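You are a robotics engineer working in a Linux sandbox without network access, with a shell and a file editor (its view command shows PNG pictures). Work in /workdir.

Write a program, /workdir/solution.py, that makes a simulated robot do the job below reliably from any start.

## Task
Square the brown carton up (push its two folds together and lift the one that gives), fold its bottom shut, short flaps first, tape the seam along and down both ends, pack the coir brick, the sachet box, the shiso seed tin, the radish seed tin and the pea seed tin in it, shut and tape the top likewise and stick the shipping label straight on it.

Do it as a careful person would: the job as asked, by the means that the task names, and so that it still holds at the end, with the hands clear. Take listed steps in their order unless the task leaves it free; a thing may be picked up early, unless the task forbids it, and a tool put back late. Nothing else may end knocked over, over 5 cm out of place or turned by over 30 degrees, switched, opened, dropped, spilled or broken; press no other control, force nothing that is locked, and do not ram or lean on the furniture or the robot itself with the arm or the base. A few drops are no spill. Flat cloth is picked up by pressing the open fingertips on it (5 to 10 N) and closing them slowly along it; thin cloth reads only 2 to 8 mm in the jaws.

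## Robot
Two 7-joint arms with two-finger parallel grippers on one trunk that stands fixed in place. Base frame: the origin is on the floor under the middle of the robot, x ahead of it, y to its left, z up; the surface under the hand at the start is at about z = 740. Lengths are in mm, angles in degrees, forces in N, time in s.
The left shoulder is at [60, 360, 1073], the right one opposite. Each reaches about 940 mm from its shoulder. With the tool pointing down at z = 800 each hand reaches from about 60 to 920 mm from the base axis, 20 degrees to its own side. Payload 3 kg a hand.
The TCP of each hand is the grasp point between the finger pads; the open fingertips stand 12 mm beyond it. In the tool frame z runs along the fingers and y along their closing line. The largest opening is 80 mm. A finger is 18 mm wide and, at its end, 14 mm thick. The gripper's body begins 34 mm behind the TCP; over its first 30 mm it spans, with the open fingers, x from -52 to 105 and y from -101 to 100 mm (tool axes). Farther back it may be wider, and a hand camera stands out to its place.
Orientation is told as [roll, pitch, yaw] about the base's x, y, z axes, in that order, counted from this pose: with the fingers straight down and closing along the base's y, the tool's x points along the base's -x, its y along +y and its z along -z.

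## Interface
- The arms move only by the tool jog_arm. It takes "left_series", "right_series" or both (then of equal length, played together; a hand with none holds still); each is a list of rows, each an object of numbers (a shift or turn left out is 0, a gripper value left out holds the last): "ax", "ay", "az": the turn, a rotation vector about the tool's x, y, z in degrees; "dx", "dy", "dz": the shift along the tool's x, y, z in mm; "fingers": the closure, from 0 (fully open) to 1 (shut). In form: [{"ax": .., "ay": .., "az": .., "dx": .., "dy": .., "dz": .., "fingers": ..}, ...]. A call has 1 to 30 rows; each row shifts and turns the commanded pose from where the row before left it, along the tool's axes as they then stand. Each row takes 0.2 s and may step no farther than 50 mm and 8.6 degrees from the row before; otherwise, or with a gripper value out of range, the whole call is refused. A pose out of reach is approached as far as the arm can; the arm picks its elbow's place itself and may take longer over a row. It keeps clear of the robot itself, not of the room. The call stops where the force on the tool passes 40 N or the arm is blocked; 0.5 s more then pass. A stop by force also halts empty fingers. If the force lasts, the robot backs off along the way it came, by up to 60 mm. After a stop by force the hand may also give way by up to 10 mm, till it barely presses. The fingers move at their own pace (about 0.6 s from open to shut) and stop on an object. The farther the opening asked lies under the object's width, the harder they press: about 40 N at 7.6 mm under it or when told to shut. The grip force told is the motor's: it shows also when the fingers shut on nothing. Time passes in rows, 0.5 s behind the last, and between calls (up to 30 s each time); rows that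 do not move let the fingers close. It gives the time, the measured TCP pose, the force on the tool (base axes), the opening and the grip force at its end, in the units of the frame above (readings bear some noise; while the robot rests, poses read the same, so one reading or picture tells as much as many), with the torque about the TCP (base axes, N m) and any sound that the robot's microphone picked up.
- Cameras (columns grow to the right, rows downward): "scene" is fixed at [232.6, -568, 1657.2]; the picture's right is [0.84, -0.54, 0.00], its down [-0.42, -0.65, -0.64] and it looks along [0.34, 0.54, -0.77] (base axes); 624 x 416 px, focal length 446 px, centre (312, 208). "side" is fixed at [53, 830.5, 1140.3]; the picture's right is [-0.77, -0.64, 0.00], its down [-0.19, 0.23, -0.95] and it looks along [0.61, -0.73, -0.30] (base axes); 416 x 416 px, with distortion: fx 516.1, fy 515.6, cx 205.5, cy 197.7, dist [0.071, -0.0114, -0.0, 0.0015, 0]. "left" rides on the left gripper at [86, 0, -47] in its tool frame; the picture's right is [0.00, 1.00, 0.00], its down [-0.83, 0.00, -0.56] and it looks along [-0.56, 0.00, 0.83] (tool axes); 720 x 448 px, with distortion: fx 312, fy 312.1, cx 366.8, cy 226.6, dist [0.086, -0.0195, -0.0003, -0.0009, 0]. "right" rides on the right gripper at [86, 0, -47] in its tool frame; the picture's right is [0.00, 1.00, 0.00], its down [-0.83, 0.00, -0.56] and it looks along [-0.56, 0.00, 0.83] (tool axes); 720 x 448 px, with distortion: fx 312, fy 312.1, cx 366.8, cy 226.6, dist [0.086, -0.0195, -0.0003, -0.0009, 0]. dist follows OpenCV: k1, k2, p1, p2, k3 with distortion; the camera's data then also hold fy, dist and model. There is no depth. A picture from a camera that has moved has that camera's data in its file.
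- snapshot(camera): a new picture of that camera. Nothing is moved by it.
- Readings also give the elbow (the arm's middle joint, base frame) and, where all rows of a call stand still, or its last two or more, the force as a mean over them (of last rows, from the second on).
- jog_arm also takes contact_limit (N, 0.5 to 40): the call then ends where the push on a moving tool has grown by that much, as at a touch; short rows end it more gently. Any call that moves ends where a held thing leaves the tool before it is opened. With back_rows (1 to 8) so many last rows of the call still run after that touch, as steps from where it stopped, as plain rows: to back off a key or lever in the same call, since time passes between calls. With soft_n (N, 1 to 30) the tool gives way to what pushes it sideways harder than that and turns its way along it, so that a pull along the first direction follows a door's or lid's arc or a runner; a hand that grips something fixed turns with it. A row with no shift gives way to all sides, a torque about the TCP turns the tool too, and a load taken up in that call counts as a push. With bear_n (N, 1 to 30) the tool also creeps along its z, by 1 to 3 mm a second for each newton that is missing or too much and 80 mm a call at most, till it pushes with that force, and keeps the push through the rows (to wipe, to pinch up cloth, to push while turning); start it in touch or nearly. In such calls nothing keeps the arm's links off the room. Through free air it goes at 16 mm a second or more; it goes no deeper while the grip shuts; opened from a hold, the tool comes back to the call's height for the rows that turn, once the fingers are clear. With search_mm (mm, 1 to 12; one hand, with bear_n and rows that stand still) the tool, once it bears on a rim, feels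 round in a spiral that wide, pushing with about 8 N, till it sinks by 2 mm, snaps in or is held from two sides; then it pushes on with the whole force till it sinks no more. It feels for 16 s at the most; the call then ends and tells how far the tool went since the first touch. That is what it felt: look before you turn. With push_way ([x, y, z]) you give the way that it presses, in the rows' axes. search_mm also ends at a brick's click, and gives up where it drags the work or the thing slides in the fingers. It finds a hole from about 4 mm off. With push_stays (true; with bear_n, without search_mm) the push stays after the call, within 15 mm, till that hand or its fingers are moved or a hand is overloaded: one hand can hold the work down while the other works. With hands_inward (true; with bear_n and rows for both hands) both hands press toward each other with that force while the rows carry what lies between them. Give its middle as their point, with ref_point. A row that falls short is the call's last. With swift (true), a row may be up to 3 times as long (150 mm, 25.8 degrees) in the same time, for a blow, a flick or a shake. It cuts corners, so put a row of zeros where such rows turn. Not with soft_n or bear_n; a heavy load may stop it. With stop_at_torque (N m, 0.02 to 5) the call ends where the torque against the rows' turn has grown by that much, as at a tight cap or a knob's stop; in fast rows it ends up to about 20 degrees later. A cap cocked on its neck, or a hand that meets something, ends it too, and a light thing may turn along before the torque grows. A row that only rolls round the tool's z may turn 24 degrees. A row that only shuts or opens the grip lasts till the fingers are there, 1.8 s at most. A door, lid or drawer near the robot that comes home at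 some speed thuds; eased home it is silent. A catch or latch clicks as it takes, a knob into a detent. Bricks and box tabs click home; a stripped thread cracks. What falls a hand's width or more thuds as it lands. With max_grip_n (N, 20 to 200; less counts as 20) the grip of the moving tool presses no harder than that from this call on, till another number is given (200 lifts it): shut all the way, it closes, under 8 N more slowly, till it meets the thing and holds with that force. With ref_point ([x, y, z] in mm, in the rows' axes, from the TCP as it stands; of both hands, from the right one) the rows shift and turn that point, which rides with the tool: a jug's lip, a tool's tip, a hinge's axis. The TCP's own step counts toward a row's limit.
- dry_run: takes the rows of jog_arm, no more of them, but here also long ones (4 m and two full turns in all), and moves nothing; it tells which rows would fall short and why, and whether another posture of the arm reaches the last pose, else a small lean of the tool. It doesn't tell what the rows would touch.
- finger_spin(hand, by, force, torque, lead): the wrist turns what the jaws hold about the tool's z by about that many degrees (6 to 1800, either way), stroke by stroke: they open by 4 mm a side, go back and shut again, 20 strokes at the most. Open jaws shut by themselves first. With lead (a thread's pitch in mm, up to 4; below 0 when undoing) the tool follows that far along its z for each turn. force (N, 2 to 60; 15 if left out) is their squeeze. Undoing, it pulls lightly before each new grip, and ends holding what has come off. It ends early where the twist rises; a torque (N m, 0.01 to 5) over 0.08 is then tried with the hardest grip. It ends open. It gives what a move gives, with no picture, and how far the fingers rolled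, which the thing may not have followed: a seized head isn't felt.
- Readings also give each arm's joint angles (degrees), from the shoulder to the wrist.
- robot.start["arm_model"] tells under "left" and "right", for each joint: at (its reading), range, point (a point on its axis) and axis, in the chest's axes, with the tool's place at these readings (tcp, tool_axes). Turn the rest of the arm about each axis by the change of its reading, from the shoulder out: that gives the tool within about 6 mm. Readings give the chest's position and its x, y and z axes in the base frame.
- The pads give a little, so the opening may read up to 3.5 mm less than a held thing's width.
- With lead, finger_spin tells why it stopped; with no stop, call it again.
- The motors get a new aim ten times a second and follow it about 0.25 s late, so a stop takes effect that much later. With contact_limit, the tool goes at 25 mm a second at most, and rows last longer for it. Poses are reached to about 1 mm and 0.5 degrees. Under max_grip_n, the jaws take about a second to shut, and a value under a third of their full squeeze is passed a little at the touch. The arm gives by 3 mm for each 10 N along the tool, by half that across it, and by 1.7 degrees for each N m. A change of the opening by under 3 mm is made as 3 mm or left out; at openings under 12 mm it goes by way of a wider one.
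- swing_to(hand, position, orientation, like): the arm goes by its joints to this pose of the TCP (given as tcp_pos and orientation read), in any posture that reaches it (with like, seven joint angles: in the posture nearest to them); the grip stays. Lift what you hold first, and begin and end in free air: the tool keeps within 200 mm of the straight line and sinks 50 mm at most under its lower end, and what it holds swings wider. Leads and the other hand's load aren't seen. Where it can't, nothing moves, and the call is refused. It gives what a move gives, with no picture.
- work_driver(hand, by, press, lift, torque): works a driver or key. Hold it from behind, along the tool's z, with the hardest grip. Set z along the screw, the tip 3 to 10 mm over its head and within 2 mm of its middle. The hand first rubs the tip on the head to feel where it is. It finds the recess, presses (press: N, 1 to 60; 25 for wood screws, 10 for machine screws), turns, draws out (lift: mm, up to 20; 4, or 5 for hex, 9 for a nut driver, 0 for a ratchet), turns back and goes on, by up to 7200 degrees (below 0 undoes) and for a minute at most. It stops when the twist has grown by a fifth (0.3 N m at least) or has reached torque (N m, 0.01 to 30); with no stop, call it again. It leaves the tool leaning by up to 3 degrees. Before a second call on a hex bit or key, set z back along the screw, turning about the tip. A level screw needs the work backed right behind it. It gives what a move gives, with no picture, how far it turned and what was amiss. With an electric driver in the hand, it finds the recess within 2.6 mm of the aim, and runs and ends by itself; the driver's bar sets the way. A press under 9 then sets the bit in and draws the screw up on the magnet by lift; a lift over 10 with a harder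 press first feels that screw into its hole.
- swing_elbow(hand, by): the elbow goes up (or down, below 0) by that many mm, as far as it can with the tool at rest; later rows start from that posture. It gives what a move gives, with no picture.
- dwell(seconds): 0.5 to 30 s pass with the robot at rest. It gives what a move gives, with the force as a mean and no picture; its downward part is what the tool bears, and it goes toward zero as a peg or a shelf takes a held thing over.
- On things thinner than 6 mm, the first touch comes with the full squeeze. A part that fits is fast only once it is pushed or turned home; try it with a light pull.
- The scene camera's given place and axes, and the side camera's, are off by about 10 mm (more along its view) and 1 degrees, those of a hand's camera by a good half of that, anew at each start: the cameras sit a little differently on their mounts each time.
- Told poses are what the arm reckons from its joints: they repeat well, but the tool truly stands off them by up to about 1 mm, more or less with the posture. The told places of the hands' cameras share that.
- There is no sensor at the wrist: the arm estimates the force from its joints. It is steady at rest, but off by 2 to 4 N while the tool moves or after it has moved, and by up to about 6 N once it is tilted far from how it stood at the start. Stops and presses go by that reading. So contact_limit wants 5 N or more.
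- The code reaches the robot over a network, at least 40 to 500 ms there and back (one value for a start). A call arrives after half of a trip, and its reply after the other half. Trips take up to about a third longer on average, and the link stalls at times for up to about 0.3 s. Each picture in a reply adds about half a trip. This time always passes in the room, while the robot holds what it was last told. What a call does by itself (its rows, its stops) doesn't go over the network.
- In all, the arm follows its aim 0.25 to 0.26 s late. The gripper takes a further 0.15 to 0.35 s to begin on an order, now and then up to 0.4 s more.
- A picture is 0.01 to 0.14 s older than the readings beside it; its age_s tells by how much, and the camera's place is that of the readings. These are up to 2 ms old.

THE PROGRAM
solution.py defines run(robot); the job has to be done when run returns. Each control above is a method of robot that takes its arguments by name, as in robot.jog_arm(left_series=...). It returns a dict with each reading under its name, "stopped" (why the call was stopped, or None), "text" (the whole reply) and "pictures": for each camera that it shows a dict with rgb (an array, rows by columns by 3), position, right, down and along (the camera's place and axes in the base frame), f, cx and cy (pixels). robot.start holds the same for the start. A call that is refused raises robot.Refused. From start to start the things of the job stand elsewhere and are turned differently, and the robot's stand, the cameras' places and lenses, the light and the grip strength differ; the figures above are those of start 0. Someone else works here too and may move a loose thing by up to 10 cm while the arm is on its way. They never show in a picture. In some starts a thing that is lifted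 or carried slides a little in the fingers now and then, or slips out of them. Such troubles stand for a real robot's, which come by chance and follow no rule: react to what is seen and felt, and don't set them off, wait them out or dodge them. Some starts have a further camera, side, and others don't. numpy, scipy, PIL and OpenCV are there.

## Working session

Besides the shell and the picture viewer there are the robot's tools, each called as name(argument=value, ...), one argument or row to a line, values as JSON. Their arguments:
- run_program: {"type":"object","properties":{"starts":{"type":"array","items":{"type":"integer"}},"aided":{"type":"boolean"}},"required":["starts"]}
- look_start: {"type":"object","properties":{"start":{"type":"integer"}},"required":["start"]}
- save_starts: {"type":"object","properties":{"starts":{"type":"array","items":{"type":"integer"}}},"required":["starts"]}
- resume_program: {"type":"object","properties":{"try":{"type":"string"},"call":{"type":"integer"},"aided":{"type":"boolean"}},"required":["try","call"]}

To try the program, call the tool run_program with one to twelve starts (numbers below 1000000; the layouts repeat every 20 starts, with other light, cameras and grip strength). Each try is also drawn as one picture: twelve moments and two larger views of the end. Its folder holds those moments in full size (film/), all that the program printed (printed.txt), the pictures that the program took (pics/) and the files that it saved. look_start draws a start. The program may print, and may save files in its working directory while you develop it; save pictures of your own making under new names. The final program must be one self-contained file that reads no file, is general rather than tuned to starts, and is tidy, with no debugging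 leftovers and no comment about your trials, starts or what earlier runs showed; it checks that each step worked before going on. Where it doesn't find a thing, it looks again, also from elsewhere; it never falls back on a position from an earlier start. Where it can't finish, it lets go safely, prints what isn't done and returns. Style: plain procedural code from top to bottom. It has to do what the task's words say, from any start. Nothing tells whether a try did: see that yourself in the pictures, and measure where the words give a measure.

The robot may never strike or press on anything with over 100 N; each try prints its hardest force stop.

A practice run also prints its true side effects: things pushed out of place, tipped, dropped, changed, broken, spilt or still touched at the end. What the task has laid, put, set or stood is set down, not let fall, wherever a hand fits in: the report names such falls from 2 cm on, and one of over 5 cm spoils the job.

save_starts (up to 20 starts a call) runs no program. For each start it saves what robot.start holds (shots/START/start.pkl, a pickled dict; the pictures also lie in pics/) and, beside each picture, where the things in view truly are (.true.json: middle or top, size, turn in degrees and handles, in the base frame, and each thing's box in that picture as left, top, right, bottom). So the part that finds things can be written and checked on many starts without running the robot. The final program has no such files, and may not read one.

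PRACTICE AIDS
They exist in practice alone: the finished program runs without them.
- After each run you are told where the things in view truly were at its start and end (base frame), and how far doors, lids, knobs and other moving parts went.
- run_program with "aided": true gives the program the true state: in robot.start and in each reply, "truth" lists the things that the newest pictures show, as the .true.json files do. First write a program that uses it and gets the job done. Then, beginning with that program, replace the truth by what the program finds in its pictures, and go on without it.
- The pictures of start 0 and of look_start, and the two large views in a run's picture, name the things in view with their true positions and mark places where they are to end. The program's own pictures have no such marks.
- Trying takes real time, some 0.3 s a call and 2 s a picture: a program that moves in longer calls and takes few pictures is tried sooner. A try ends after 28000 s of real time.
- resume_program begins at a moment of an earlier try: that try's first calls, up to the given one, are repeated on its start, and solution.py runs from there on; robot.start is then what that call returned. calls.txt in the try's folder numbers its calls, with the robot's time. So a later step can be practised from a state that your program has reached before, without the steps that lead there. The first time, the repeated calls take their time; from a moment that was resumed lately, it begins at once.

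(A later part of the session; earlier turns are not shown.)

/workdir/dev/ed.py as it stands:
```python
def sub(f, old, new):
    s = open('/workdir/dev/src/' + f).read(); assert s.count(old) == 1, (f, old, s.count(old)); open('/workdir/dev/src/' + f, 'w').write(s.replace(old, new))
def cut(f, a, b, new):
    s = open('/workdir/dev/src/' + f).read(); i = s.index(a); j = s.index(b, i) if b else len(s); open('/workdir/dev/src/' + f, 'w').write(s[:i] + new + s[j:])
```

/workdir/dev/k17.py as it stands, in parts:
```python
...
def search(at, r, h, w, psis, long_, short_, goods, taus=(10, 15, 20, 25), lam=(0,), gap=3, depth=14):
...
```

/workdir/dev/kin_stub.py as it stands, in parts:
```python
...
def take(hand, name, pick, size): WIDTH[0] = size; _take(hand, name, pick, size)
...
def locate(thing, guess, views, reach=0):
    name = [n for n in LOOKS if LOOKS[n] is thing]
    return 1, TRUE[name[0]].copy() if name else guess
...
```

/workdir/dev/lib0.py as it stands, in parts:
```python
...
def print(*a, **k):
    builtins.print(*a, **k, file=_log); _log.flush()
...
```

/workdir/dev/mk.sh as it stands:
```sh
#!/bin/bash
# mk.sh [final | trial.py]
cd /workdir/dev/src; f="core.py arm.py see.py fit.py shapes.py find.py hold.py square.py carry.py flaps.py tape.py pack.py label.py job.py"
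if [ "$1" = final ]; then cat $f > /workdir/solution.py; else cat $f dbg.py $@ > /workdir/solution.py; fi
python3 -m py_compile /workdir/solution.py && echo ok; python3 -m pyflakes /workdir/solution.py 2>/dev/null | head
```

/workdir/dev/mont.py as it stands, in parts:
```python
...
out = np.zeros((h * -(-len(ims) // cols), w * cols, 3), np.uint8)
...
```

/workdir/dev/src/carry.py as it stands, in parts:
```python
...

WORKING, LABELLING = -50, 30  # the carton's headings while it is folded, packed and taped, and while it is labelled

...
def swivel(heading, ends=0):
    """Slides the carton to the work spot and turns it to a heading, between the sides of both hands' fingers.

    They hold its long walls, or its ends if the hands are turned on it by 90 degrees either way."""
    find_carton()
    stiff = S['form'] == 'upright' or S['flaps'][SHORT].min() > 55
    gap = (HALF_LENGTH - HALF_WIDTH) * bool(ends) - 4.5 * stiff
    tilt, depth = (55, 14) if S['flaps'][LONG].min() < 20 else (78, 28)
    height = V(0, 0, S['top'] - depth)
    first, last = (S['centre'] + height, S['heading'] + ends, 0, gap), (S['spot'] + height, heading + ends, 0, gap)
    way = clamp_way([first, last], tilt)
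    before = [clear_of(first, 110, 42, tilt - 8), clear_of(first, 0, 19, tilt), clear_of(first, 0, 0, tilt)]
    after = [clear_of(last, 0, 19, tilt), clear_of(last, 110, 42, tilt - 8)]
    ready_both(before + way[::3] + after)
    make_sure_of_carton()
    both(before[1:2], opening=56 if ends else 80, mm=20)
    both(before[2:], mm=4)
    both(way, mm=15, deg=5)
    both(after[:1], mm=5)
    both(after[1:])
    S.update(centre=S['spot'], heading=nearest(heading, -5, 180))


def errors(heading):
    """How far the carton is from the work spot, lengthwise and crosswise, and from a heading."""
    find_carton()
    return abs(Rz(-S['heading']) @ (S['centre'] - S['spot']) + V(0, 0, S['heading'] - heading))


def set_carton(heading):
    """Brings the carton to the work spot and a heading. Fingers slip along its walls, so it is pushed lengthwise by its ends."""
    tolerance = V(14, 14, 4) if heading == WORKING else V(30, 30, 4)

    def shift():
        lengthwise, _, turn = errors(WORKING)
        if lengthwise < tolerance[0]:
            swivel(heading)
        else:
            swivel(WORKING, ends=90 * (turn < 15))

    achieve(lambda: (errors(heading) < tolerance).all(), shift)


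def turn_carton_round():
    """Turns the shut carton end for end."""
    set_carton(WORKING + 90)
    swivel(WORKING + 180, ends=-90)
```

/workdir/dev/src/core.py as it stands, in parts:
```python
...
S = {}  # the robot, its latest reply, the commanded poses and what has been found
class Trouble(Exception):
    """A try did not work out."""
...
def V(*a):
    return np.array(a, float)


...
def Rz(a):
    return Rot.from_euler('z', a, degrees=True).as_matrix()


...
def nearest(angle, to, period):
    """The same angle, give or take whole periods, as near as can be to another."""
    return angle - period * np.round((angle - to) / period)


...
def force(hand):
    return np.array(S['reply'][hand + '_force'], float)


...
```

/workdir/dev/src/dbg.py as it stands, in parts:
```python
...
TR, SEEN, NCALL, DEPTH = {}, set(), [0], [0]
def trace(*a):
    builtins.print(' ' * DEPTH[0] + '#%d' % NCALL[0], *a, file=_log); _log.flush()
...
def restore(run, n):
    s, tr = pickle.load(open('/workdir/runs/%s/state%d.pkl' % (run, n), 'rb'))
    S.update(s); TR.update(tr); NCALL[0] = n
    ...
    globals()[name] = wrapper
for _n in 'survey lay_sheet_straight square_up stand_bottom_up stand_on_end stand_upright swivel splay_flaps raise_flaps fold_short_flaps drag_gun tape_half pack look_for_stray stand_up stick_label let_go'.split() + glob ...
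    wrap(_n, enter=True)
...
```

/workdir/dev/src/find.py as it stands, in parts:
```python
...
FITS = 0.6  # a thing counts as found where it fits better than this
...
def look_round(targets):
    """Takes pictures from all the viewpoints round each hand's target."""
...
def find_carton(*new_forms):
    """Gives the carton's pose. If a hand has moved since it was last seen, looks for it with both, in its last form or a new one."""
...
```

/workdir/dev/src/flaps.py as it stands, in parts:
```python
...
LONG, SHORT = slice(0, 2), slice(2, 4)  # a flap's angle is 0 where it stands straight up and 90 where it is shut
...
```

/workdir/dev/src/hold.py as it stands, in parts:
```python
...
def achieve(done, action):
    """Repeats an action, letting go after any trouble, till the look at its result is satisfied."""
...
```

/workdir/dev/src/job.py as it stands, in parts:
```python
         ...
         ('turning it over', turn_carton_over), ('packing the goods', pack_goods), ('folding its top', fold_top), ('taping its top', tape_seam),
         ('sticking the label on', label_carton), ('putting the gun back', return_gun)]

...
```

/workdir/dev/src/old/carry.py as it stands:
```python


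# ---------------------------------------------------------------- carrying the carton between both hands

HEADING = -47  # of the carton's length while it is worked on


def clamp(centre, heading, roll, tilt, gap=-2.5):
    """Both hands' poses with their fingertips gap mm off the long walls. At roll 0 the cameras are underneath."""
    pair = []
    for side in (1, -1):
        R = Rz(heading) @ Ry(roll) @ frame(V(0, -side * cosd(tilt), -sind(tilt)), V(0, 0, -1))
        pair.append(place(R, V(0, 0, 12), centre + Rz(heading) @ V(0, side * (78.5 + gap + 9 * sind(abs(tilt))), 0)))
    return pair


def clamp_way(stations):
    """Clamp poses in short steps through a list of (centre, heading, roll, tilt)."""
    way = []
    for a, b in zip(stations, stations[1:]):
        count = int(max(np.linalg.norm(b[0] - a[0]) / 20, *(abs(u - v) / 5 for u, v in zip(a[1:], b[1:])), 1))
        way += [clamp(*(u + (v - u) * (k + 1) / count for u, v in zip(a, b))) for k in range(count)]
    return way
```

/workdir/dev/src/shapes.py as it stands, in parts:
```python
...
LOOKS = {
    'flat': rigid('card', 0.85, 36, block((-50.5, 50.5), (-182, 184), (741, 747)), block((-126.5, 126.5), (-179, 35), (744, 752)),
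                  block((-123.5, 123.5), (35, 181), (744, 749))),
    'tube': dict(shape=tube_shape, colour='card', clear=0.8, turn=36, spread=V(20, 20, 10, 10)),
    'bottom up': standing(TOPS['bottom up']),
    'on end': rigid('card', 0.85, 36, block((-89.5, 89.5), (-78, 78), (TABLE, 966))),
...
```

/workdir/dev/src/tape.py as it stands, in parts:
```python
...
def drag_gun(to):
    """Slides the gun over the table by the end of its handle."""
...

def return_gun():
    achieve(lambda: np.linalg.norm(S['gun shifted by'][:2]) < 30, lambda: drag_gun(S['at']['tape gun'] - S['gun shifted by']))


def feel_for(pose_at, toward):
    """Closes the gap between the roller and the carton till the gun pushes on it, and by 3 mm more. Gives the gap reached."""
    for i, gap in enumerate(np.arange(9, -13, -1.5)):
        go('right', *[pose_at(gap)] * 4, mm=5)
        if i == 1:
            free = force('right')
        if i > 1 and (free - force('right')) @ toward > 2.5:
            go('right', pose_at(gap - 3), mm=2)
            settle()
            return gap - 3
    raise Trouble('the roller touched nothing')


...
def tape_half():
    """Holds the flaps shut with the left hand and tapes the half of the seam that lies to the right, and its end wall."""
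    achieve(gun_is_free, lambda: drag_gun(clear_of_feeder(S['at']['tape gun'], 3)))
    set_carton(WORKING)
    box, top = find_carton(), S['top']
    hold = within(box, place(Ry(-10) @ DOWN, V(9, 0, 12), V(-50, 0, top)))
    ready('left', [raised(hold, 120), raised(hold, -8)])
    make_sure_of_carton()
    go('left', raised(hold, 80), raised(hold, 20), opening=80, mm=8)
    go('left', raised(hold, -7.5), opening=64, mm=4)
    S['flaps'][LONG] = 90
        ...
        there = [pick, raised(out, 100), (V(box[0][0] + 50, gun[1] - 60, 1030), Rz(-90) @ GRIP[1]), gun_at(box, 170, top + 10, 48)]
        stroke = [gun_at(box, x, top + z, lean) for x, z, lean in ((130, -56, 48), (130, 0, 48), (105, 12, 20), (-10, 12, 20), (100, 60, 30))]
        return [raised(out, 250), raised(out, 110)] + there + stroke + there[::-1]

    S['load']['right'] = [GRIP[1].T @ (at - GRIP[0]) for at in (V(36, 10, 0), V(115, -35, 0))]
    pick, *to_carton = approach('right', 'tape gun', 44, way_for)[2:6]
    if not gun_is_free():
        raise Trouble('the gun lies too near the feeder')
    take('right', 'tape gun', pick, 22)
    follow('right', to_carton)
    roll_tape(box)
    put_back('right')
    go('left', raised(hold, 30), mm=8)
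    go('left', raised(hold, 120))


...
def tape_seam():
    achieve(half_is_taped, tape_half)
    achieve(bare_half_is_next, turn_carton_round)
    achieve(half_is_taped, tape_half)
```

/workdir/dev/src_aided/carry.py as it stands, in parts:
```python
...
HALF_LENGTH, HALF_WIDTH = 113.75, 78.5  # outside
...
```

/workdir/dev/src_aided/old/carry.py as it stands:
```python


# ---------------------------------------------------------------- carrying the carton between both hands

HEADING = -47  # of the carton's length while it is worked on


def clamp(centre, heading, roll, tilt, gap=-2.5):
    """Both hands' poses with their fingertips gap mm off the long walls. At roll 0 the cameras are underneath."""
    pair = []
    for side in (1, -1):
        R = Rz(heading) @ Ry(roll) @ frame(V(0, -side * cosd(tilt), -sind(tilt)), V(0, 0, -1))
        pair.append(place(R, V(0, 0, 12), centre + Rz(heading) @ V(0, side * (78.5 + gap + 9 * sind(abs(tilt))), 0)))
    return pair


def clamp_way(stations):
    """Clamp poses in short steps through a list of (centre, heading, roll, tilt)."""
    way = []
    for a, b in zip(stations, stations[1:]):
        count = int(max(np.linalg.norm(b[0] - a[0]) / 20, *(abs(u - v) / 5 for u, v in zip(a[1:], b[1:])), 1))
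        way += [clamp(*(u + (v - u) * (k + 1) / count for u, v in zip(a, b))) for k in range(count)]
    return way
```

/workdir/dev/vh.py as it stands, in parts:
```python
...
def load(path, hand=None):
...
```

```bash
cd /workdir/runs; cat > /workdir/dev/sw.py <<'E'
import re,sys,glob,pickle,numpy as np
for d in sorted(sum([glob.glob('/workdir/runs/%s_*' % n) for n in sys.argv[1:]],[])):
    L=open(d+'/log.txt').read().split('\n'); last=None; pend=None; out=[]
    for l in L:
        m=re.search(r'#(\d+) carton ([a-z ]+) \[(.*?)\]',l)
        if m:
            f=np.array(m[3].split(),float)
            if pend is not None:
                n,h,was=pend; spot=pickle.load(open(d+'/state%d.pkl'%n,'rb'))[0]['spot'][:2]
                def e(f):
                    a=np.radians(f[2]); v=f[:2]-spot; return '%.0f,%.0f@%.0f'%(v@[np.cos(a),np.sin(a)], v@[-np.sin(a),np.cos(a)], f[2])
                out.append('%s %s>%s>%s'%(m[2][0],e(was),h,e(f))); pend=None
            last=f
        m=re.search(r'#(\d+) swivel (-?\d+)',l)
        if m: pend=(int(m[1]),m[2],last)
    print(d[-12:], spot.round() if out else '', ' | '.join(out))
E
python3 /workdir/dev/sw.py 101 102 109 110; cat /workdir/dev/mont.py; ls 110_start205/film 110_start205/pics | head -30
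```

```text
/101_start22 [539.  -2.] b 0,0@0>-50>-0,0@-51 | b -1,-1@-61>-50>-0,0@-51 | b -1,-0@-51>40>-3,1@40 | b -3,1@40>-50>-1,-81@-49 | b -1,-81@-49>-50>-1,-0@-50 | b -1,0@-50>0>2,0@0 | u -1,0@0>-50>-1,1@-50 | u -6,5@-50>40>-4,-0@40 | u -4,-0@40>-50>-1,45@-54 | u -1,45@-54>-50>-1,1@-50 | u -0,2@-50>30>6,-1@30
/101_start33 [502. -20.] b -1,-0@-0>-50>0,-0@-51 | b 2,-3@-60>-50>1,-0@-50 | b -57,38@-54>-50>-55,-1@-50 | b -55,-1@-50>-50>-54,-0@-50 | b -54,-0@-50>-50>-53,-0@-50 | b -53,-0@-50>-50>-43,-0@-50
/102_start22  
109_start204 [549.  28.] b -0,-0@-0>-50>-3,-1@-50 | b -3,-4@-50>40>4,-0@40 | b 4,-0@40>130>2,46@-50 | b 2,46@-50>-50>2,0@-50 | b 2,-0@-50>0>-5,-1@-0 | u -1,-1@-0>-50>-4,0@-50 | u -4,3@-50>40>-4,-1@40 | u -4,-1@40>130>3,-45@-52 | u 3,-45@-52>-50>3,1@-50 | u 4,1@-50>30>1,-3@31
109_start207  
109_start209 [ 537. -112.] b 0,2@1>-50>-1,1@-50
109_start213  
110_start205 [498.  57.] b -1,1@-0>-50>-2,0@-50 | b -1,3@-49>40>-59,1@40 | b -59,1@40>-50>3,1@-50 | b 3,1@-50>40>-66,2@40 | b -66,2@40>-50>1,0@-50
110_start207 [488.  39.] b -1,1@1>-50>-0,1@-50 | b -4,2@-48>40>14,1@41 | b 14,1@41>130>-1,14@-48 | b -1,14@-48>0>1,1@0 | u -3,2@1>-50>1,1@-50 | u -5,1@-51>40>-38,-1@40 | u -38,-1@40>-50>17,-0@-50 | u 17,-0@-50>40>-30,-1@40 | u -30,-1@40>-50>27,-0@-50
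110_start209 [ 537. -111.] b -2,2@1>-50>-1,1@-50 | b -3,1@-49>40>-39,1@41 | b -39,1@41>-50>-10,-1@-50 | b -10,-1@-50>40>-69,0@40 | b -69,0@40>-50>-2,-1@-50
110_start213 [502. -20.] b -1,0@-0>-50>-3,-1@-50 | b -5,-5@-51>40>-29,1@40 | b -29,1@40>130>-0,-2@-48 | b -2,-2@-48>0>-6,1@-0 | u -1,0@0>-50>-3,0@-50 | u -8,3@-50>40>-10,2@40 | u -10,2@40>130>-4,39@-54 | u -4,39@-54>-50>-4,1@-51 | u -4,1@-50>30>3,1@30
import sys, cv2, numpy as np, pickle, os
cols, scale = int(sys.argv[1]), float(sys.argv[2])
ims = []
for f in sys.argv[3:]:
    im = pickle.load(open(f, 'rb'))['rgb'][:, :, ::-1].copy() if f.endswith('.pkl') else cv2.imread(f)
    im = cv2.resize(im, None, fx=scale, fy=scale, interpolation=cv2.INTER_AREA if scale < 1 else cv2.INTER_CUBIC)
    cv2.putText(im, os.path.basename(os.path.dirname(os.path.abspath(f)))[-7:] + ' ' + os.path.basename(f)[:-4], (3, 14), 0, 0.45, (0, 255, 255), 1)
    ims.append(im)
h, w = max(i.shape[0] for i in ims), max(i.shape[1] for i in ims)
out = np.zeros((h * -(-len(ims) // cols), w * cols, 3), np.uint8)
for k, im in enumerate(ims): out[k // cols * h:k // cols * h + im.shape[0], k % cols * w:k % cols * w + im.shape[1]] = im
cv2.imwrite('/tmp/m.png', out)
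110_start205/film:
00_0s.png
01_26s.png
02_60s.png
03_89s.png
04_113s.png
05_148s.png
06_189s.png
07_241s.png
08_303s.png
09_396s.png
10_491s.png
11_587s.png

110_start205/pics:
000_left.json
000_left.png
000_right.json
000_right.png
000_scene.json
000_scene.png
000_side.json
000_side.png
009_left.json
009_left.png
010_right.json
010_right.png
024_left.json
024_left.png
025_right.json
```

```bash
cd /workdir/dev; python3 - <<'E'
from ed import *
sub('carry.py', "- 4.5 * stiff", "- SQUEEZE * stiff")
sub('carry.py', "WORKING, LABELLING = -50, 30", "SQUEEZE = 4.5\nWORKING, LABELLING = -50, 30")
E
cat > src/t1.py <<'E'
def trial():
    global SQUEEZE, both
    restore('110_start205', 289)
    old = both
    def both(*a, **k):
        old(*a, **k)
        c = TR['brown carton']; h = c['yaw']
        ctr = V(*c['centre']) + Rz(h) @ V(0, 77, 0)
        trace('   ', (Rz(-h) @ (ctr - S['spot']))[:2], h, force('left'), force('right'))
    for SQUEEZE in (0, 2, -1.5):
        trace('SQUEEZE', SQUEEZE)
        swivel(40); find_carton()
        swivel(130, ends=-90); find_carton()
        set_carton(-50)
E
./mk.sh t1.py
```

```text
ok
```

resume_program(
  try="110_start205",
  call=289,
  aided=true,
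)

```text
start 205: the program ran to its end; ended at 707 s after 164 calls; force stops 0; side effects: none; picture: runs/111_start205/film.png
truly, at the start (base frame, mm): brown carton middle [425.0, 116.0, 742.0], turned -59.0 degrees; coir brick middle [422.0, 396.0, 763.0], turned 77.0 degrees; brown carton inside top [387.0, 93.0, 818.0], turned -59.0 degrees; sachet box middle [557.0, 358.0, 761.0], turned 70.0 degrees; shiso seed tin middle [604.0, 443.0, 766.0], turned 66.0 degrees; radish seed tin middle [515.0, 468.0, 766.0], turned 76.0 degrees; pea seed tin middle [427.0, 492.0, 766.0], turned 86.0 degrees; shipping label middle [483.0, -409.0, 815.0], turned -91.0 degrees; picking board middle [502.0, 421.0, 743.0], turned 74.0 degrees; brown carton back top flap middle [579.0, 34.0, 751.0], turned to 0.0 degrees (shut 90.0, open 0.0); brown carton right top flap middle [594.0, 2.0, 744.0], turned to -0.0 degrees (shut 90.0, open 0.0); brown carton back wall middle [503.0, -12.0, 751.0], turned to 178.0 degrees (shut 90.0, open 0.0); brown carton back bottom flap middle [427.0, -58.0, 751.0], turned to 0.0 degrees (shut 90.0, open 0.0); brown carton right bottom flap middle [449.0, -86.0, 744.0], turned to -0.0 degrees (shut 90.0, open 0.0); brown carton front top flap middle [501.0, 162.0, 742.0], turned to 0.0 degrees (shut 90.0, open 0.0); carton leaflet middle [862.0, -174.0, 873.0], turned -90.0 degrees
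truly, at the end (base frame, mm): brown carton middle [440.0, 7.0, 866.0], turned -50.0 degrees; coir brick middle [422.0, 396.0, 763.0], turned 77.0 degrees; brown carton inside top [498.0, 57.0, 911.0], turned -50.0 degrees; sachet box middle [557.0, 358.0, 761.0], turned 70.0 degrees; shiso seed tin middle [604.0, 443.0, 766.0], turned 66.0 degrees; radish seed tin middle [515.0, 468.0, 766.0], turned 76.0 degrees; pea seed tin middle [427.0, 492.0, 766.0], turned 86.0 degrees; shipping label middle [483.0, -409.0, 815.0], turned -91.0 degrees; brown carton left bottom flap middle [451.0, 112.0, 913.0], turned to 89.8 degrees (shut 90.0, open 0.0); brown carton right bottom flap middle [547.0, 0.0, 913.0], turned to 89.8 degrees (shut 90.0, open 0.0); brown carton left wall middle [426.0, 141.0, 866.0], turned to 89.3 degrees (shut 90.0, open 0.0); brown carton front bottom flap middle [469.0, 32.0, 917.0], turned to 90.1 degrees (shut 90.0, open 0.0); brown carton back bottom flap middle [529.0, 81.0, 917.0], turned to 89.9 degrees (shut 90.0, open 0.0); brown carton right wall middle [572.0, -29.0, 866.0], turned to 89.3 degrees (shut 90.0, open 0.0); brown carton back wall middle [558.0, 106.0, 866.0], turned to 90.7 degrees (shut 90.0, open 0.0); red tape gun middle [482.0, -216.0, 769.0], turned 0.0 degrees
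truly, parts that move: brown carton back top flap turns from 90 (shut) to 0 (open) degrees: 0 at the start, 0 to 1.1 on the way, 0.4 at the end; brown carton right top flap turns from 90 (shut) to 0 (open) degrees: -0 at the start, -0 to 0.1 on the way, 0.1 at the end; brown carton back wall turns from 90 (shut) to 0 (open) degrees: 178 at the start, 45 to 178 on the way, 90.7 at the end; brown carton back bottom flap turns from 90 (shut) to 0 (open) degrees: 0 at the start, -89.6 to 90.3 on the way, 89.9 at the end; brown carton right bottom flap turns from 90 (shut) to 0 (open) degrees: -0 at the start, -0 to 155.5 on the way, 89.8 at the end; brown carton front top flap turns from 90 (shut) to 0 (open) degrees: 0 at the start, 0 to 1.2 on the way, 0.6 at the end; brown carton left top flap turns from 90 (shut) to 0 (open) degrees: 0 at the start, 0 to 0 on the way, 0 at the end; brown carton left wall turns from 90 (shut) to 0 (open) degrees: 2 at the start, 2 to 135 on the way, 89.3 at the end
```

```bash
cd /workdir/runs/111_start205; cut -c1-170 log.txt
```

```text
#289 SQUEEZE 0
#289 swivel 40 t=470
 #295 carton bottom up [498.8  59.3 -48.8   0.3  89.7  89.9  87.8  88. ] true [557.0, 109.0, 866.0] 131.0/90 baB=90 frB=90 leB=90 riB=90
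 #301     [ 0.7 -2.1] 131.0 [ 0.2 -0.2  1.7] [-0.2  0.3  1.6]
 #302     [ 0.7 -2.1] 131.0 [2.2 1.5 0.9] [-1.  -1.1  1.1]
 #304     [17.  -0.4] -140.0 [ 0.3 -1.6  1.1] [-1.  -0.3  1.5]
 #305     [17.  -0.4] -140.0 [ 0.1 -1.   0.8] [0.7 1.6 1.5]
 #306     [17.  -0.4] -140.0 [-0.5  0.  -1. ] [-1.2  0.8  0.6]
#313 carton bottom up [483.5  45.2  40.2   0.4  90.   90.   87.6  88. ] true [435.0, 105.0, 866.0] -140.0/90 baB=90 frB=90 leB=90 riB=90
#313 swivel 130 t=502
 #320     [17.  -0.4] -140.0 [0.3 0.4 0.9] [-0.2  0.2  2.1]
 #321     [17.6  1.6] -139.0 [1.7 2.1 0.5] [-3.1 -2.3  1. ]
 #323     [ -1.9 -32. ] -50.0 [0.8 1.3 0.7] [-0.5 -0.7  1.2]
 #324     [ -1.9 -32. ] -50.0 [ 1.2  0.5 -0.7] [-0.9  0.1  0.3]
 #325     [ -1.9 -32. ] -50.0 [-0.2  0.4 -1. ] [-0.9 -0.6 -0.1]
#332 carton bottom up [473.4  37.1 -50.    0.2  90.   89.6  87.6  84.4] true [413.0, -12.0, 866.0] -50.0/90 baB=90 frB=90 leB=90 riB=90
#332 swivel -50 t=531
 #340     [ -1.9 -32. ] -50.0 [-0.6  0.3  2.5] [-0.3 -0.1  0.8]
 #341     [ -1.3 -31.3] -50.0 [0.1 0.9 1. ] [-0.6 -0.6  2.1]
 #342     [-1.8 -0.8] -50.0 [-0.1  2.8  1.9] [-3.6 -2.9  2.3]
 #343     [-1.8 -0.8] -50.0 [-2.1 -0.6  1.7] [0.9 0.7 1.1]
 #344     [-1.8 -0.8] -50.0 [-0.5 -0.3  0.9] [-0.2 -0.5  1.7]
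#351 carton bottom up [497.3  57.  -50.2   0.4  89.8  90.   83.3  84.4] true [437.0, 8.0, 866.0] -50.0/90 baB=90 frB=90 leB=90 riB=90
#351 SQUEEZE 2
#351 swivel 40 t=556
 #360     [-1.8 -0.8] -50.0 [-0.6 -0.3  2. ] [0.1 0.8 2.5]
 #361     [-1.2 -0. ] -50.0 [4.1 4.2 0.8] [-4.2 -3.5  2. ]
 #363     [-10.4  -1.2] 40.0 [-4.4  5.4  0.8] [ 2.4 -4.1  2.1]
 #364     [-9.8 -0.4] 40.0 [-0.1  0.1  1.7] [0.  1.4 0.9]
 #365     [-9.8 -0.4] 40.0 [ 0.  -1.  -0.2] [ 0.5  1.1 -0.4]
#372 carton bottom up [491.6  51.1  40.3   0.4  90.   90.   84.   84.6] true [540.0, -9.0, 866.0] 40.0/90 baB=90 frB=90 leB=90 riB=90
#372 swivel 130 t=589
 #380     [-9.8 -0.4] 40.0 [-1.3  0.   1.3] [-0.9  0.5  2.1]
 #381     [-8.3 -0. ] 41.0 [1.1 2.3 0.6] [-2.  -3.5  1.3]
 #383     [ -2.9 -12.3] 131.0 [-3.7  3.9  0.6] [ 2.3 -4.5  0.9]
 #384     [ -1.5 -12.2] 131.0 [-0.4 -0.2  0.3] [-0.3  0.2  0.9]
 #385     [ -1.5 -12.2] 131.0 [-0.3  1.  -0.1] [-1.3 -0.9  1.1]
#392 carton bottom up [508.1  64.7 -49.    0.4  90.   89.7  84.3  84.1] true [566.0, 114.0, 866.0] 131.0/90 baB=90 frB=90 leB=90 riB=90
#392 SQUEEZE -1.5
#392 swivel 40 t=620
 #402     [ -1.5 -12.2] 131.0 [-1.2 -0.7  1.4] [-0.8 -0.3  2.3]
 #403     [ -1.5 -12.2] 131.0 [-0.3  0.1  0.3] [ 0.2 -0.9  2.4]
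 #405     [0.6 0.3] -140.0 [0.  0.6 0.2] [-0.4 -0.4  0.9]
 #406     [0.6 0.3] -140.0 [-1.6 -1.1 -0.6] [-1.3  0.1  0.3]
 #407     [0.6 0.3] -140.0 [-0.3  0.2 -0.1] [0.5 0.8 0.8]
#414 carton bottom up [497.1  56.6  40.3   0.5  90.   89.9  83.5  84.3] true [448.0, 115.0, 866.0] -140.0/90 baB=90 frB=90 leB=90 riB=90
#414 swivel 130 t=653
 #422     [0.6 0.3] -140.0 [-0.7 -0.1  0.2] [-0.7  0.8  1.7]
 #423     [0.6 0.3] -140.0 [ 0.4 -0.7  0.5] [-0.5  0.5  2.4]
 #425     [ 0.1 13.7] -49.0 [0.1 0.7 0.9] [ 0.8 -0.6 -0.1]
 #426     [ 0.1 13.7] -49.0 [-0.1 -0.9  0.6] [-0.8  2.3  0.4]
 #427     [ 0.1 13.7] -49.0 [-1.2  0.  -2.6] [-1.   0.9  0.9]
#434 carton bottom up [509.3  65.1 -49.2   0.3  89.6  90.   84.5  84.4] true [450.0, 15.0, 866.0] -49.0/90 baB=90 frB=90 leB=90 riB=90
#434 swivel -50 t=682
 #442     [ 0.1 13.7] -49.0 [-0.3  1.   1. ] [-1.6  0.8  1.8]
 #443     [ 0.1 13.7] -49.0 [-0.5  0.3  0.8] [-0.9  0.3  0.2]
 #444     [0.9 0.9] -50.0 [-1.4  0.   0.1] [0.2 0.  0.4]
 #445     [0.9 0.9] -50.0 [-1.  -0.3  0.5] [1.  0.9 1.5]
 #446     [0.9 0.9] -50.0 [-0.7 -0.4  0.4] [ 1.  -1.2  0.8]
#453 carton bottom up [499.4  57.  -49.4   0.3  89.6  90.   83.6  84.6] true [440.0, 7.0, 866.0] -50.0/90 baB=90 frB=90 leB=90 riB=90
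#453 END t=706 cpu 10
```

```bash
cd /workdir/dev; python3 - <<'E'
from ed import *
sub('carry.py', "SQUEEZE = 4.5\n", "")
sub('carry.py', """    They hold its long walls, or its ends if the hands are turned on it by 90 degrees either way.\"\"\"
    find_carton()
    stiff = S['form'] == 'upright' or S['flaps'][SHORT].min() > 55
    gap = (HALF_LENGTH - HALF_WIDTH) * bool(ends) - SQUEEZE * stiff
""", """    They guide its long walls, or its ends if the hands are turned on it by 90 degrees either way; squeezed, it would creep out.\"\"\"
    find_carton()
    stiff = S['form'] == 'upright' or S['flaps'][SHORT].min() > 55
    gap = (HALF_LENGTH - HALF_WIDTH) * bool(ends) + 1.5 * stiff
""")
sub('carry.py', "V(30, 30, 4)", "V(40, 30, 4)")
sub('carry.py', """    set_carton(WORKING + 90)
    swivel(WORKING + 180, ends=-90)""", """    achieve(lambda: errors(WORKING + 90)[2] < 10, lambda: swivel(WORKING + 90))
    swivel(WORKING + 180, ends=-90)""")
cut('tape.py', "def return_gun():", "def feel_for(", '''def look_for_gun():
    """Finds the gun after it has left the fingers, and notes how far that is from where it was taken."""
    guess, was = S['at']['tape gun'], S['gun taken at']
    quality, figures = locate(dict(LOOKS['tape gun'], turn=180), guess, look_round({'right': guess})['right'], 250)
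    if quality < FITS:
        raise Trouble('the gun has fallen out of sight')
    S['at']['tape gun'] = V(*figures[:2], nearest(figures[2], was[2], 360))
    S['gun shifted by'] = S['gun shifted by'] + S['at']['tape gun'] - was
    S['astray'].remove('tape gun')


def return_gun():
    """Slides the gun back to its place, if the robot has left it elsewhere."""
    achieve(lambda: 'tape gun' not in S['astray'], look_for_gun)
    achieve(lambda: np.linalg.norm(S['gun shifted by'] * V(1, 1, 1.3)) < 36, lambda: drag_gun(S['at']['tape gun'] - S['gun shifted by']))


''')
sub('tape.py', """    achieve(gun_is_free, lambda""", """    return_gun()
    achieve(gun_is_free, lambda""")
sub('tape.py', """    take('right', 'tape gun', pick, 22)
""", """    S['gun taken at'] = S['at']['tape gun'].copy()
    take('right', 'tape gun', pick, 22)
""")
sub('tape.py', """    achieve(half_is_taped, tape_half)
    achieve(bare_half_is_next, turn_carton_round)
    achieve(half_is_taped, tape_half)
""", """    achieve(half_is_taped, tape_half)
    return_gun()
    achieve(bare_half_is_next, turn_carton_round)
    achieve(half_is_taped, tape_half)
    return_gun()
""")
sub('job.py', """label_carton), ('putting the gun back', return_gun)]""", """label_carton)]""")
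sub('dbg.py', "drag_gun tape_half", "drag_gun look_for_gun tape_half")
E
./mk.sh; grep -n "gun" /workdir/runs/110_start207/log.txt | cut -c1-160 | tail -22; grep -n "felt" /workdir/runs/1[01]*/log.txt | cut -d: -f1,3 | cut -c15-80 | awk '{printf "%s %s; ", $1, $4} END {print ""}' | sed 's/\/log.txt://g'
```

```text
ok
2: #7 found tape gun q 1.01 [ 451.4 -255.     9.9] err [-3.6 -5.  -0.1]
12: #37 found tape gun q 0.99 [ 454.7 -249.5   10.2] err [-0.3  0.5  0.2]
34: #201 drag_gun t=356
35:  #209 found tape gun q 1.04 [ 454.4 -249.3   10.3] err [-0.6  0.7  0.3]
36:  #216 found tape gun q 1.04 [ 441.9 -233.2    2.3] err [-1.1  0.8  0.3]
38: #240 found tape gun q 0.93 [ 442.2 -233.9    2.7] err [-0.8  0.1  0.7]
44: #259 drag_gun t=443
45:  #267 found tape gun q 1.01 [ 482.1 -253.4    6.2] err [-0.9  1.6  0.2]
46:  #273 found tape gun q 1.02 [ 481.9 -253.7    6.2] err [-1.1  1.3  0.2]
47:  #280 found tape gun q 1.04 [ 447.4 -246.3    0. ] err [-0.6  1.7  0. ]
49: #303 found tape gun q 0.99 [ 447.8 -247.5    0.2] err [-0.2  0.5  0.2]
61: #398 found tape gun q 1.01 [ 447.4 -249.1    0.7] err [-0.6  0.9  0.7]
108: #812 found tape gun q 1.00 [ 446.  -248.7    0.8] err [-0.   0.3 -0.2]
101_start22 -3.0; 101_start22 -3.0; 101_start22 -3.0; 101_start22 -3.0; 101_start22 -3.0; 101_start22 -4.5; 101_start22 -6.0; 101_start22 -4.5; 109_start204 -4.5; 109_start204 -3.0; 109_start204 -7.5; 109_start204 -4.5; 109_start204 -4.5; 109_start204 -6.0; 109_start204 -4.5; 109_start204 -6.0; 109_start209 -3.0; 109_start209 -4.5; 110_start205 -7.5; 110_start205 -4.5; 110_start207 -1.5; 110_start207 -1.5; 110_start207 -6.0; 110_start207 -3.0; 110_start207 -3.0; 110_start207 -6.0; 110_start209 -4.5; 110_start209 -1.5; 110_start213 -1.5; 110_start213 -1.5; 110_start213 -1.5; 110_start213 -1.5; 110_start213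 -4.5; 110_start213 -3.0; 110_start213 -4.5; 110_start213 -4.5; 
```

run_program(
  starts=[209,205,217,212],
  aided=true,
)

```text
start 209: the program ran to its end; ended at 877 s after 533 calls; force stops 1, the hardest at 48 N; side effects: none; picture: runs/112_start209/film.png
truly, at the start (base frame, mm): brown carton middle [460.0, -45.0, 742.0], turned -90.0 degrees; coir brick middle [443.0, 349.0, 763.0], turned 25.0 degrees; brown carton inside top [415.0, -45.0, 818.0], turned -90.0 degrees; sachet box middle [496.0, 220.0, 761.0], turned 18.0 degrees; shiso seed tin middle [591.0, 235.0, 766.0], turned 14.0 degrees; radish seed tin middle [556.0, 320.0, 766.0], turned 24.0 degrees; pea seed tin middle [521.0, 406.0, 766.0], turned 34.0 degrees; shipping label middle [522.0, -550.0, 815.0], turned -90.0 degrees; picking board middle [512.0, 302.0, 743.0], turned 22.0 degrees; brown carton back top flap middle [549.0, -195.0, 751.0], turned to 0.0 degrees (shut 90.0, open 0.0); brown carton front top flap middle [549.0, -45.0, 742.0], turned to 0.0 degrees (shut 90.0, open 0.0); brown carton back wall middle [460.0, -195.0, 751.0], turned to 178.0 degrees (shut 90.0, open 0.0); brown carton left top flap middle [545.0, -10.0, 748.0], turned to 0.0 degrees (shut 90.0, open 0.0); brown carton left wall middle [460.0, -10.0, 748.0], turned to 2.0 degrees (shut 90.0, open 0.0); brown carton right wall middle [460.0, -230.0, 744.0], turned to 2.0 degrees (shut 90.0, open 0.0); brown carton back bottom flap middle [371.0, -195.0, 751.0], turned to 0.0 degrees (shut 90.0, open 0.0)
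truly, at the end (base frame, mm): brown carton middle [479.0, -164.0, 792.0], turned 132.0 degrees; coir brick middle [473.0, 348.0, 763.0], turned 26.0 degrees; brown carton inside top [536.0, -113.0, 748.0], turned 132.0 degrees; sachet box middle [496.0, 220.0, 761.0], turned 18.0 degrees; shiso seed tin middle [591.0, 235.0, 766.0], turned 14.0 degrees; radish seed tin middle [556.0, 320.0, 766.0], turned 24.0 degrees; pea seed tin middle [521.0, 406.0, 766.0], turned 34.0 degrees; shipping label middle [522.0, -550.0, 815.0], turned -90.0 degrees; brown carton back top flap middle [617.0, -35.0, 859.0], turned to -66.0 degrees (shut 90.0, open 0.0); brown carton back wall middle [591.0, -59.0, 792.0], turned to 91.6 degrees (shut 90.0, open 0.0); brown carton right top flap middle [436.0, -1.0, 851.0], turned to -72.2 degrees (shut 90.0, open 0.0); brown carton left top flap middle [634.0, -221.0, 851.0], turned to -72.3 degrees (shut 90.0, open 0.0); brown carton right wall middle [461.0, -28.0, 792.0], turned to 88.4 degrees (shut 90.0, open 0.0); brown carton front top flap middle [452.0, -187.0, 858.0], turned to -67.7 degrees (shut 90.0, open 0.0); brown carton left wall middle [609.0, -195.0, 792.0], turned to 88.4 degrees (shut 90.0, open 0.0); brown carton back bottom flap middle [562.0, -84.0, 742.0], turned to 90.0 degrees (shut 90.0, open 0.0)
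truly, parts that move: brown carton back top flap turns from 90 (shut) to 0 (open) degrees: 0 at the start, -115.9 to 1.5 on the way, -66 at the end; brown carton front top flap turns from 90 (shut) to 0 (open) degrees: 0 at the start, -118.6 to 1.3 on the way, -67.7 at the end; brown carton back wall turns from 90 (shut) to 0 (open) degrees: 178 at the start, 45 to 178 on the way, 91.6 at the end; brown carton left top flap turns from 90 (shut) to 0 (open) degrees: 0 at the start, -125.8 to 0 on the way, -72.3 at the end; brown carton left wall turns from 90 (shut) to 0 (open) degrees: 2 at the start, 2 to 135 on the way, 88.4 at the end; brown carton right wall turns from 90 (shut) to 0 (open) degrees: 2 at the start, 2 to 135 on the way, 88.4 at the end; brown carton back bottom flap turns from 90 (shut) to 0 (open) degrees: 0 at the start, -89.2 to 90.3 on the way, 90 at the end; brown carton right bottom flap turns from 90 (shut) to 0 (open) degrees: -0 at the start, -0 to 151 on the way, 89.8 at the end
Stopped, because a hand fell short of its aim. Not done: packing the goods, folding its top, taping its top, sticking the label on.

start 205: the program ran to its end; ended at 1699 s after 1049 calls; force stops 0; side effects: none; picture: runs/112_start205/film.png
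truly, at the start (base frame, mm): brown carton middle [425.0, 116.0, 742.0], turned -59.0 degrees; coir brick middle [422.0, 396.0, 763.0], turned 77.0 degrees; brown carton inside top [387.0, 93.0, 818.0], turned -59.0 degrees; sachet box middle [557.0, 358.0, 761.0], turned 70.0 degrees; shiso seed tin middle [604.0, 443.0, 766.0], turned 66.0 degrees; radish seed tin middle [515.0, 468.0, 766.0], turned 76.0 degrees; pea seed tin middle [427.0, 492.0, 766.0], turned 86.0 degrees; shipping label middle [483.0, -409.0, 815.0], turned -91.0 degrees; picking board middle [502.0, 421.0, 743.0], turned 74.0 degrees; brown carton back top flap middle [579.0, 34.0, 751.0], turned to 0.0 degrees (shut 90.0, open 0.0); brown carton right top flap middle [594.0, 2.0, 744.0], turned to -0.0 degrees (shut 90.0, open 0.0); brown carton back wall middle [503.0, -12.0, 751.0], turned to 178.0 degrees (shut 90.0, open 0.0); brown carton back bottom flap middle [427.0, -58.0, 751.0], turned to 0.0 degrees (shut 90.0, open 0.0); brown carton right bottom flap middle [449.0, -86.0, 744.0], turned to -0.0 degrees (shut 90.0, open 0.0); brown carton front top flap middle [501.0, 162.0, 742.0], turned to 0.0 degrees (shut 90.0, open 0.0); carton leaflet middle [862.0, -174.0, 873.0], turned -90.0 degrees
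truly, at the end (base frame, mm): brown carton middle [462.0, 124.0, 792.0], turned 29.0 degrees; coir brick middle [511.0, 91.0, 763.0], turned 30.0 degrees; brown carton inside top [499.0, 57.0, 748.0], turned 29.0 degrees; sachet box middle [458.0, 71.0, 761.0], turned 30.0 degrees; shiso seed tin middle [504.0, 5.0, 766.0], turned -94.0 degrees; radish seed tin middle [478.0, 93.0, 798.0], turned -30.0 degrees; pea seed tin middle [509.0, 43.0, 803.0], turned -14.0 degrees; shipping label middle [520.0, 28.0, 845.0], turned -61.0 degrees; brown carton front top flap middle [480.0, 91.0, 843.0], turned to 90.2 degrees (shut 90.0, open 0.0); brown carton back top flap middle [521.0, 25.0, 843.0], turned to 90.2 degrees (shut 90.0, open 0.0); brown carton left top flap middle [435.0, 23.0, 839.0], turned to 89.9 degrees (shut 90.0, open 0.0); red tape gun middle [482.0, -218.0, 769.0], turned -1.0 degrees; brown carton right top flap middle [565.0, 92.0, 839.0], turned to 89.9 degrees (shut 90.0, open 0.0); brown carton back wall middle [539.0, -9.0, 792.0], turned to 91.6 degrees (shut 90.0, open 0.0); brown carton left wall middle [402.0, 4.0, 792.0], turned to 88.4 degrees (shut 90.0, open 0.0); brown carton right wall middle [599.0, 111.0, 792.0], turned to 88.4 degrees (shut 90.0, open 0.0)
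truly, parts that move: brown carton back top flap turns from 90 (shut) to 0 (open) degrees: 0 at the start, -117 to 90.3 on the way, 90.2 at the end; brown carton right top flap turns from 90 (shut) to 0 (open) degrees: -0 at the start, -126.6 to 149.3 on the way, 89.9 at the end; brown carton back wall turns from 90 (shut) to 0 (open) degrees: 178 at the start, 45 to 178 on the way, 91.6 at the end; brown carton back bottom flap turns from 90 (shut) to 0 (open) degrees: 0 at the start, -90.2 to 90.3 on the way, 90 at the end; brown carton right bottom flap turns from 90 (shut) to 0 (open) degrees: -0 at the start, -0 to 151.8 on the way, 89.7 at the end; brown carton front top flap turns from 90 (shut) to 0 (open) degrees: 0 at the start, -118.6 to 90.3 on the way, 90.2 at the end; brown carton left top flap turns from 90 (shut) to 0 (open) degrees: 0 at the start, -126 to 150.1 on the way, 89.9 at the end; brown carton left wall turns from 90 (shut) to 0 (open) degrees: 2 at the start, 2 to 135 on the way, 88.4 at the end
The carton is packed, taped and labelled.

start 217: the program ran to its end; ended at 1043 s after 642 calls; force stops 0; side effects: kit radish was dropped, not set down; radish seed tin was let fall 8 cm into its place; picture: runs/112_start217/film.png
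truly, at the start (base frame, mm): brown carton middle [409.0, 48.0, 742.0], turned -70.0 degrees; coir brick middle [524.0, 294.0, 763.0], turned -167.0 degrees; brown carton inside top [367.0, 33.0, 818.0], turned -70.0 degrees; sachet box middle [499.0, 431.0, 761.0], turned -174.0 degrees; shiso seed tin middle [402.0, 436.0, 766.0], turned -178.0 degrees; radish seed tin middle [419.0, 345.0, 766.0], turned -168.0 degrees; pea seed tin middle [436.0, 255.0, 766.0], turned -158.0 degrees; shipping label middle [550.0, -454.0, 815.0], turned -94.0 degrees; brown carton back top flap middle [544.0, -61.0, 751.0], turned to 0.0 degrees (shut 90.0, open 0.0); brown carton back wall middle [461.0, -92.0, 751.0], turned to 178.0 degrees (shut 90.0, open 0.0); brown carton front top flap middle [492.0, 79.0, 742.0], turned to 0.0 degrees (shut 90.0, open 0.0); brown carton left top flap middle [476.0, 111.0, 748.0], turned to 0.0 degrees (shut 90.0, open 0.0); brown carton right wall middle [473.0, -125.0, 744.0], turned to 2.0 degrees (shut 90.0, open 0.0); brown carton left wall middle [397.0, 81.0, 748.0], turned to 2.0 degrees (shut 90.0, open 0.0); brown carton back bottom flap middle [378.0, -123.0, 751.0], turned to 0.0 degrees (shut 90.0, open 0.0); brown carton front bottom flap middle [326.0, 17.0, 742.0], turned to 0.0 degrees (shut 90.0, open 0.0)
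truly, at the end (base frame, mm): brown carton middle [491.0, -64.0, 792.0], turned 131.0 degrees; coir brick middle [514.0, -10.0, 763.0], turned 131.0 degrees; brown carton inside top [549.0, -13.0, 748.0], turned 131.0 degrees; sachet box middle [544.0, -55.0, 761.0], turned 131.0 degrees; shiso seed tin middle [598.0, 4.0, 766.0], turned 125.0 degrees; radish seed tin middle [473.0, 330.0, 773.0], turned -105.0 degrees; pea seed tin middle [436.0, 255.0, 766.0], turned -158.0 degrees; shipping label middle [550.0, -454.0, 815.0], turned -94.0 degrees; brown carton front top flap middle [465.0, -87.0, 858.0], turned to -67.2 degrees (shut 90.0, open 0.0); brown carton left top flap middle [647.0, -123.0, 851.0], turned to -71.5 degrees (shut 90.0, open 0.0); picking board middle [466.0, 354.0, 743.0], turned -170.0 degrees; red tape gun middle [489.0, -285.0, 769.0], turned 9.0 degrees; brown carton left wall middle [622.0, -96.0, 792.0], turned to 88.9 degrees (shut 90.0, open 0.0); brown carton right top flap middle [450.0, 99.0, 851.0], turned to -72.3 degrees (shut 90.0, open 0.0); label feeder middle [583.0, -456.0, 777.0], turned -94.0 degrees; brown carton left bottom flap middle [597.0, -68.0, 746.0], turned to 89.8 degrees (shut 90.0, open 0.0)
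truly, parts that move: brown carton back top flap turns from 90 (shut) to 0 (open) degrees: 0 at the start, -116.5 to 1.4 on the way, -66.1 at the end; brown carton back wall turns from 90 (shut) to 0 (open) degrees: 178 at the start, 45 to 178 on the way, 91.1 at the end; brown carton front top flap turns from 90 (shut) to 0 (open) degrees: 0 at the start, -118.3 to 1.3 on the way, -67.2 at the end; brown carton left top flap turns from 90 (shut) to 0 (open) degrees: 0 at the start, -125 to 0 on the way, -71.5 at the end; brown carton right wall turns from 90 (shut) to 0 (open) degrees: 2 at the start, 2 to 135 on the way, 88.9 at the end; brown carton left wall turns from 90 (shut) to 0 (open) degrees: 2 at the start, 2 to 135 on the way, 88.9 at the end; brown carton back bottom flap turns from 90 (shut) to 0 (open) degrees: 0 at the start, -89.9 to 90.3 on the way, 90 at the end; brown carton front bottom flap turns from 90 (shut) to 0 (open) degrees: 0 at the start, -89.5 to 90.3 on the way, 90.1 at the end
Stopped, because a hand fell short of its aim. Not done: packing the goods, folding its top, taping its top, sticking the label on.

start 212: the program ran to its end; ended at 1103 s after 643 calls; force stops 0; side effects: none; picture: runs/112_start212/film.png
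truly, at the start (base frame, mm): brown carton middle [537.0, -23.0, 742.0], turned -80.0 degrees; coir brick middle [643.0, 393.0, 763.0], turned -36.0 degrees; brown carton inside top [493.0, -31.0, 818.0], turned -80.0 degrees; sachet box middle [555.0, 283.0, 761.0], turned -43.0 degrees; shiso seed tin middle [615.0, 207.0, 766.0], turned -47.0 degrees; radish seed tin middle [672.0, 279.0, 766.0], turned -37.0 degrees; pea seed tin middle [730.0, 351.0, 766.0], turned -27.0 degrees; shipping label middle [622.0, -550.0, 815.0], turned -90.0 degrees; brown carton back wall middle [563.0, -171.0, 751.0], turned to 178.0 degrees (shut 90.0, open 0.0); brown carton back bottom flap middle [475.0, -186.0, 751.0], turned to 0.0 degrees (shut 90.0, open 0.0); picking board middle [635.0, 309.0, 743.0], turned -39.0 degrees; brown carton right wall middle [569.0, -206.0, 744.0], turned to 2.0 degrees (shut 90.0, open 0.0); brown carton back top flap middle [650.0, -156.0, 751.0], turned to 0.0 degrees (shut 90.0, open 0.0); brown carton right bottom flap middle [485.0, -220.0, 744.0], turned to -0.0 degrees (shut 90.0, open 0.0); brown carton front bottom flap middle [449.0, -39.0, 742.0], turned to 0.0 degrees (shut 90.0, open 0.0); brown carton left wall middle [531.0, 11.0, 748.0], turned to 2.0 degrees (shut 90.0, open 0.0)
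truly, at the end (base frame, mm): brown carton middle [483.0, -154.0, 792.0], turned 131.0 degrees; coir brick middle [506.0, -100.0, 763.0], turned -49.0 degrees; brown carton inside top [541.0, -103.0, 748.0], turned 131.0 degrees; sachet box middle [537.0, -149.0, 762.0], turned -49.0 degrees; shiso seed tin middle [591.0, -88.0, 766.0], turned -107.0 degrees; radish seed tin middle [510.0, -132.0, 798.0], turned -34.0 degrees; pea seed tin middle [650.0, 348.0, 766.0], turned -32.0 degrees; shipping label middle [622.0, -550.0, 815.0], turned -90.0 degrees; brown carton back top flap middle [624.0, -28.0, 858.0], turned to -66.6 degrees (shut 90.0, open 0.0); brown carton back wall middle [597.0, -51.0, 792.0], turned to 91.0 degrees (shut 90.0, open 0.0); brown carton right top flap middle [442.0, 9.0, 850.0], turned to -73.6 degrees (shut 90.0, open 0.0); brown carton right wall middle [467.0, -18.0, 792.0], turned to 89.0 degrees (shut 90.0, open 0.0); brown carton front top flap middle [456.0, -177.0, 857.0], turned to -68.1 degrees (shut 90.0, open 0.0); brown carton left top flap middle [638.0, -214.0, 850.0], turned to -72.7 degrees (shut 90.0, open 0.0); brown carton back bottom flap middle [568.0, -76.0, 742.0], turned to 90.0 degrees (shut 90.0, open 0.0); brown carton left wall middle [613.0, -187.0, 792.0], turned to 89.0 degrees (shut 90.0, open 0.0)
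truly, parts that move: brown carton back wall turns from 90 (shut) to 0 (open) degrees: 178 at the start, 45 to 178 on the way, 91 at the end; brown carton back bottom flap turns from 90 (shut) to 0 (open) degrees: 0 at the start, -88.8 to 90.3 on the way, 90 at the end; brown carton right wall turns from 90 (shut) to 0 (open) degrees: 2 at the start, 2 to 135 on the way, 89 at the end; brown carton back top flap turns from 90 (shut) to 0 (open) degrees: 0 at the start, -116.8 to 1.5 on the way, -66.6 at the end; brown carton right bottom flap turns from 90 (shut) to 0 (open) degrees: -0 at the start, -0 to 150.4 on the way, 89.8 at the end; brown carton front bottom flap turns from 90 (shut) to 0 (open) degrees: 0 at the start, -88 to 90.3 on the way, 90.1 at the end; brown carton left wall turns from 90 (shut) to 0 (open) degrees: 2 at the start, 2 to 135 on the way, 89 at the end; brown carton right top flap turns from 90 (shut) to 0 (open) degrees: -0 at the start, -128.1 to 0.2 on the way, -73.6 at the end
Stopped, because a hand fell short of its aim. Not done: packing the goods, folding its top, taping its top, sticking the label on.
```

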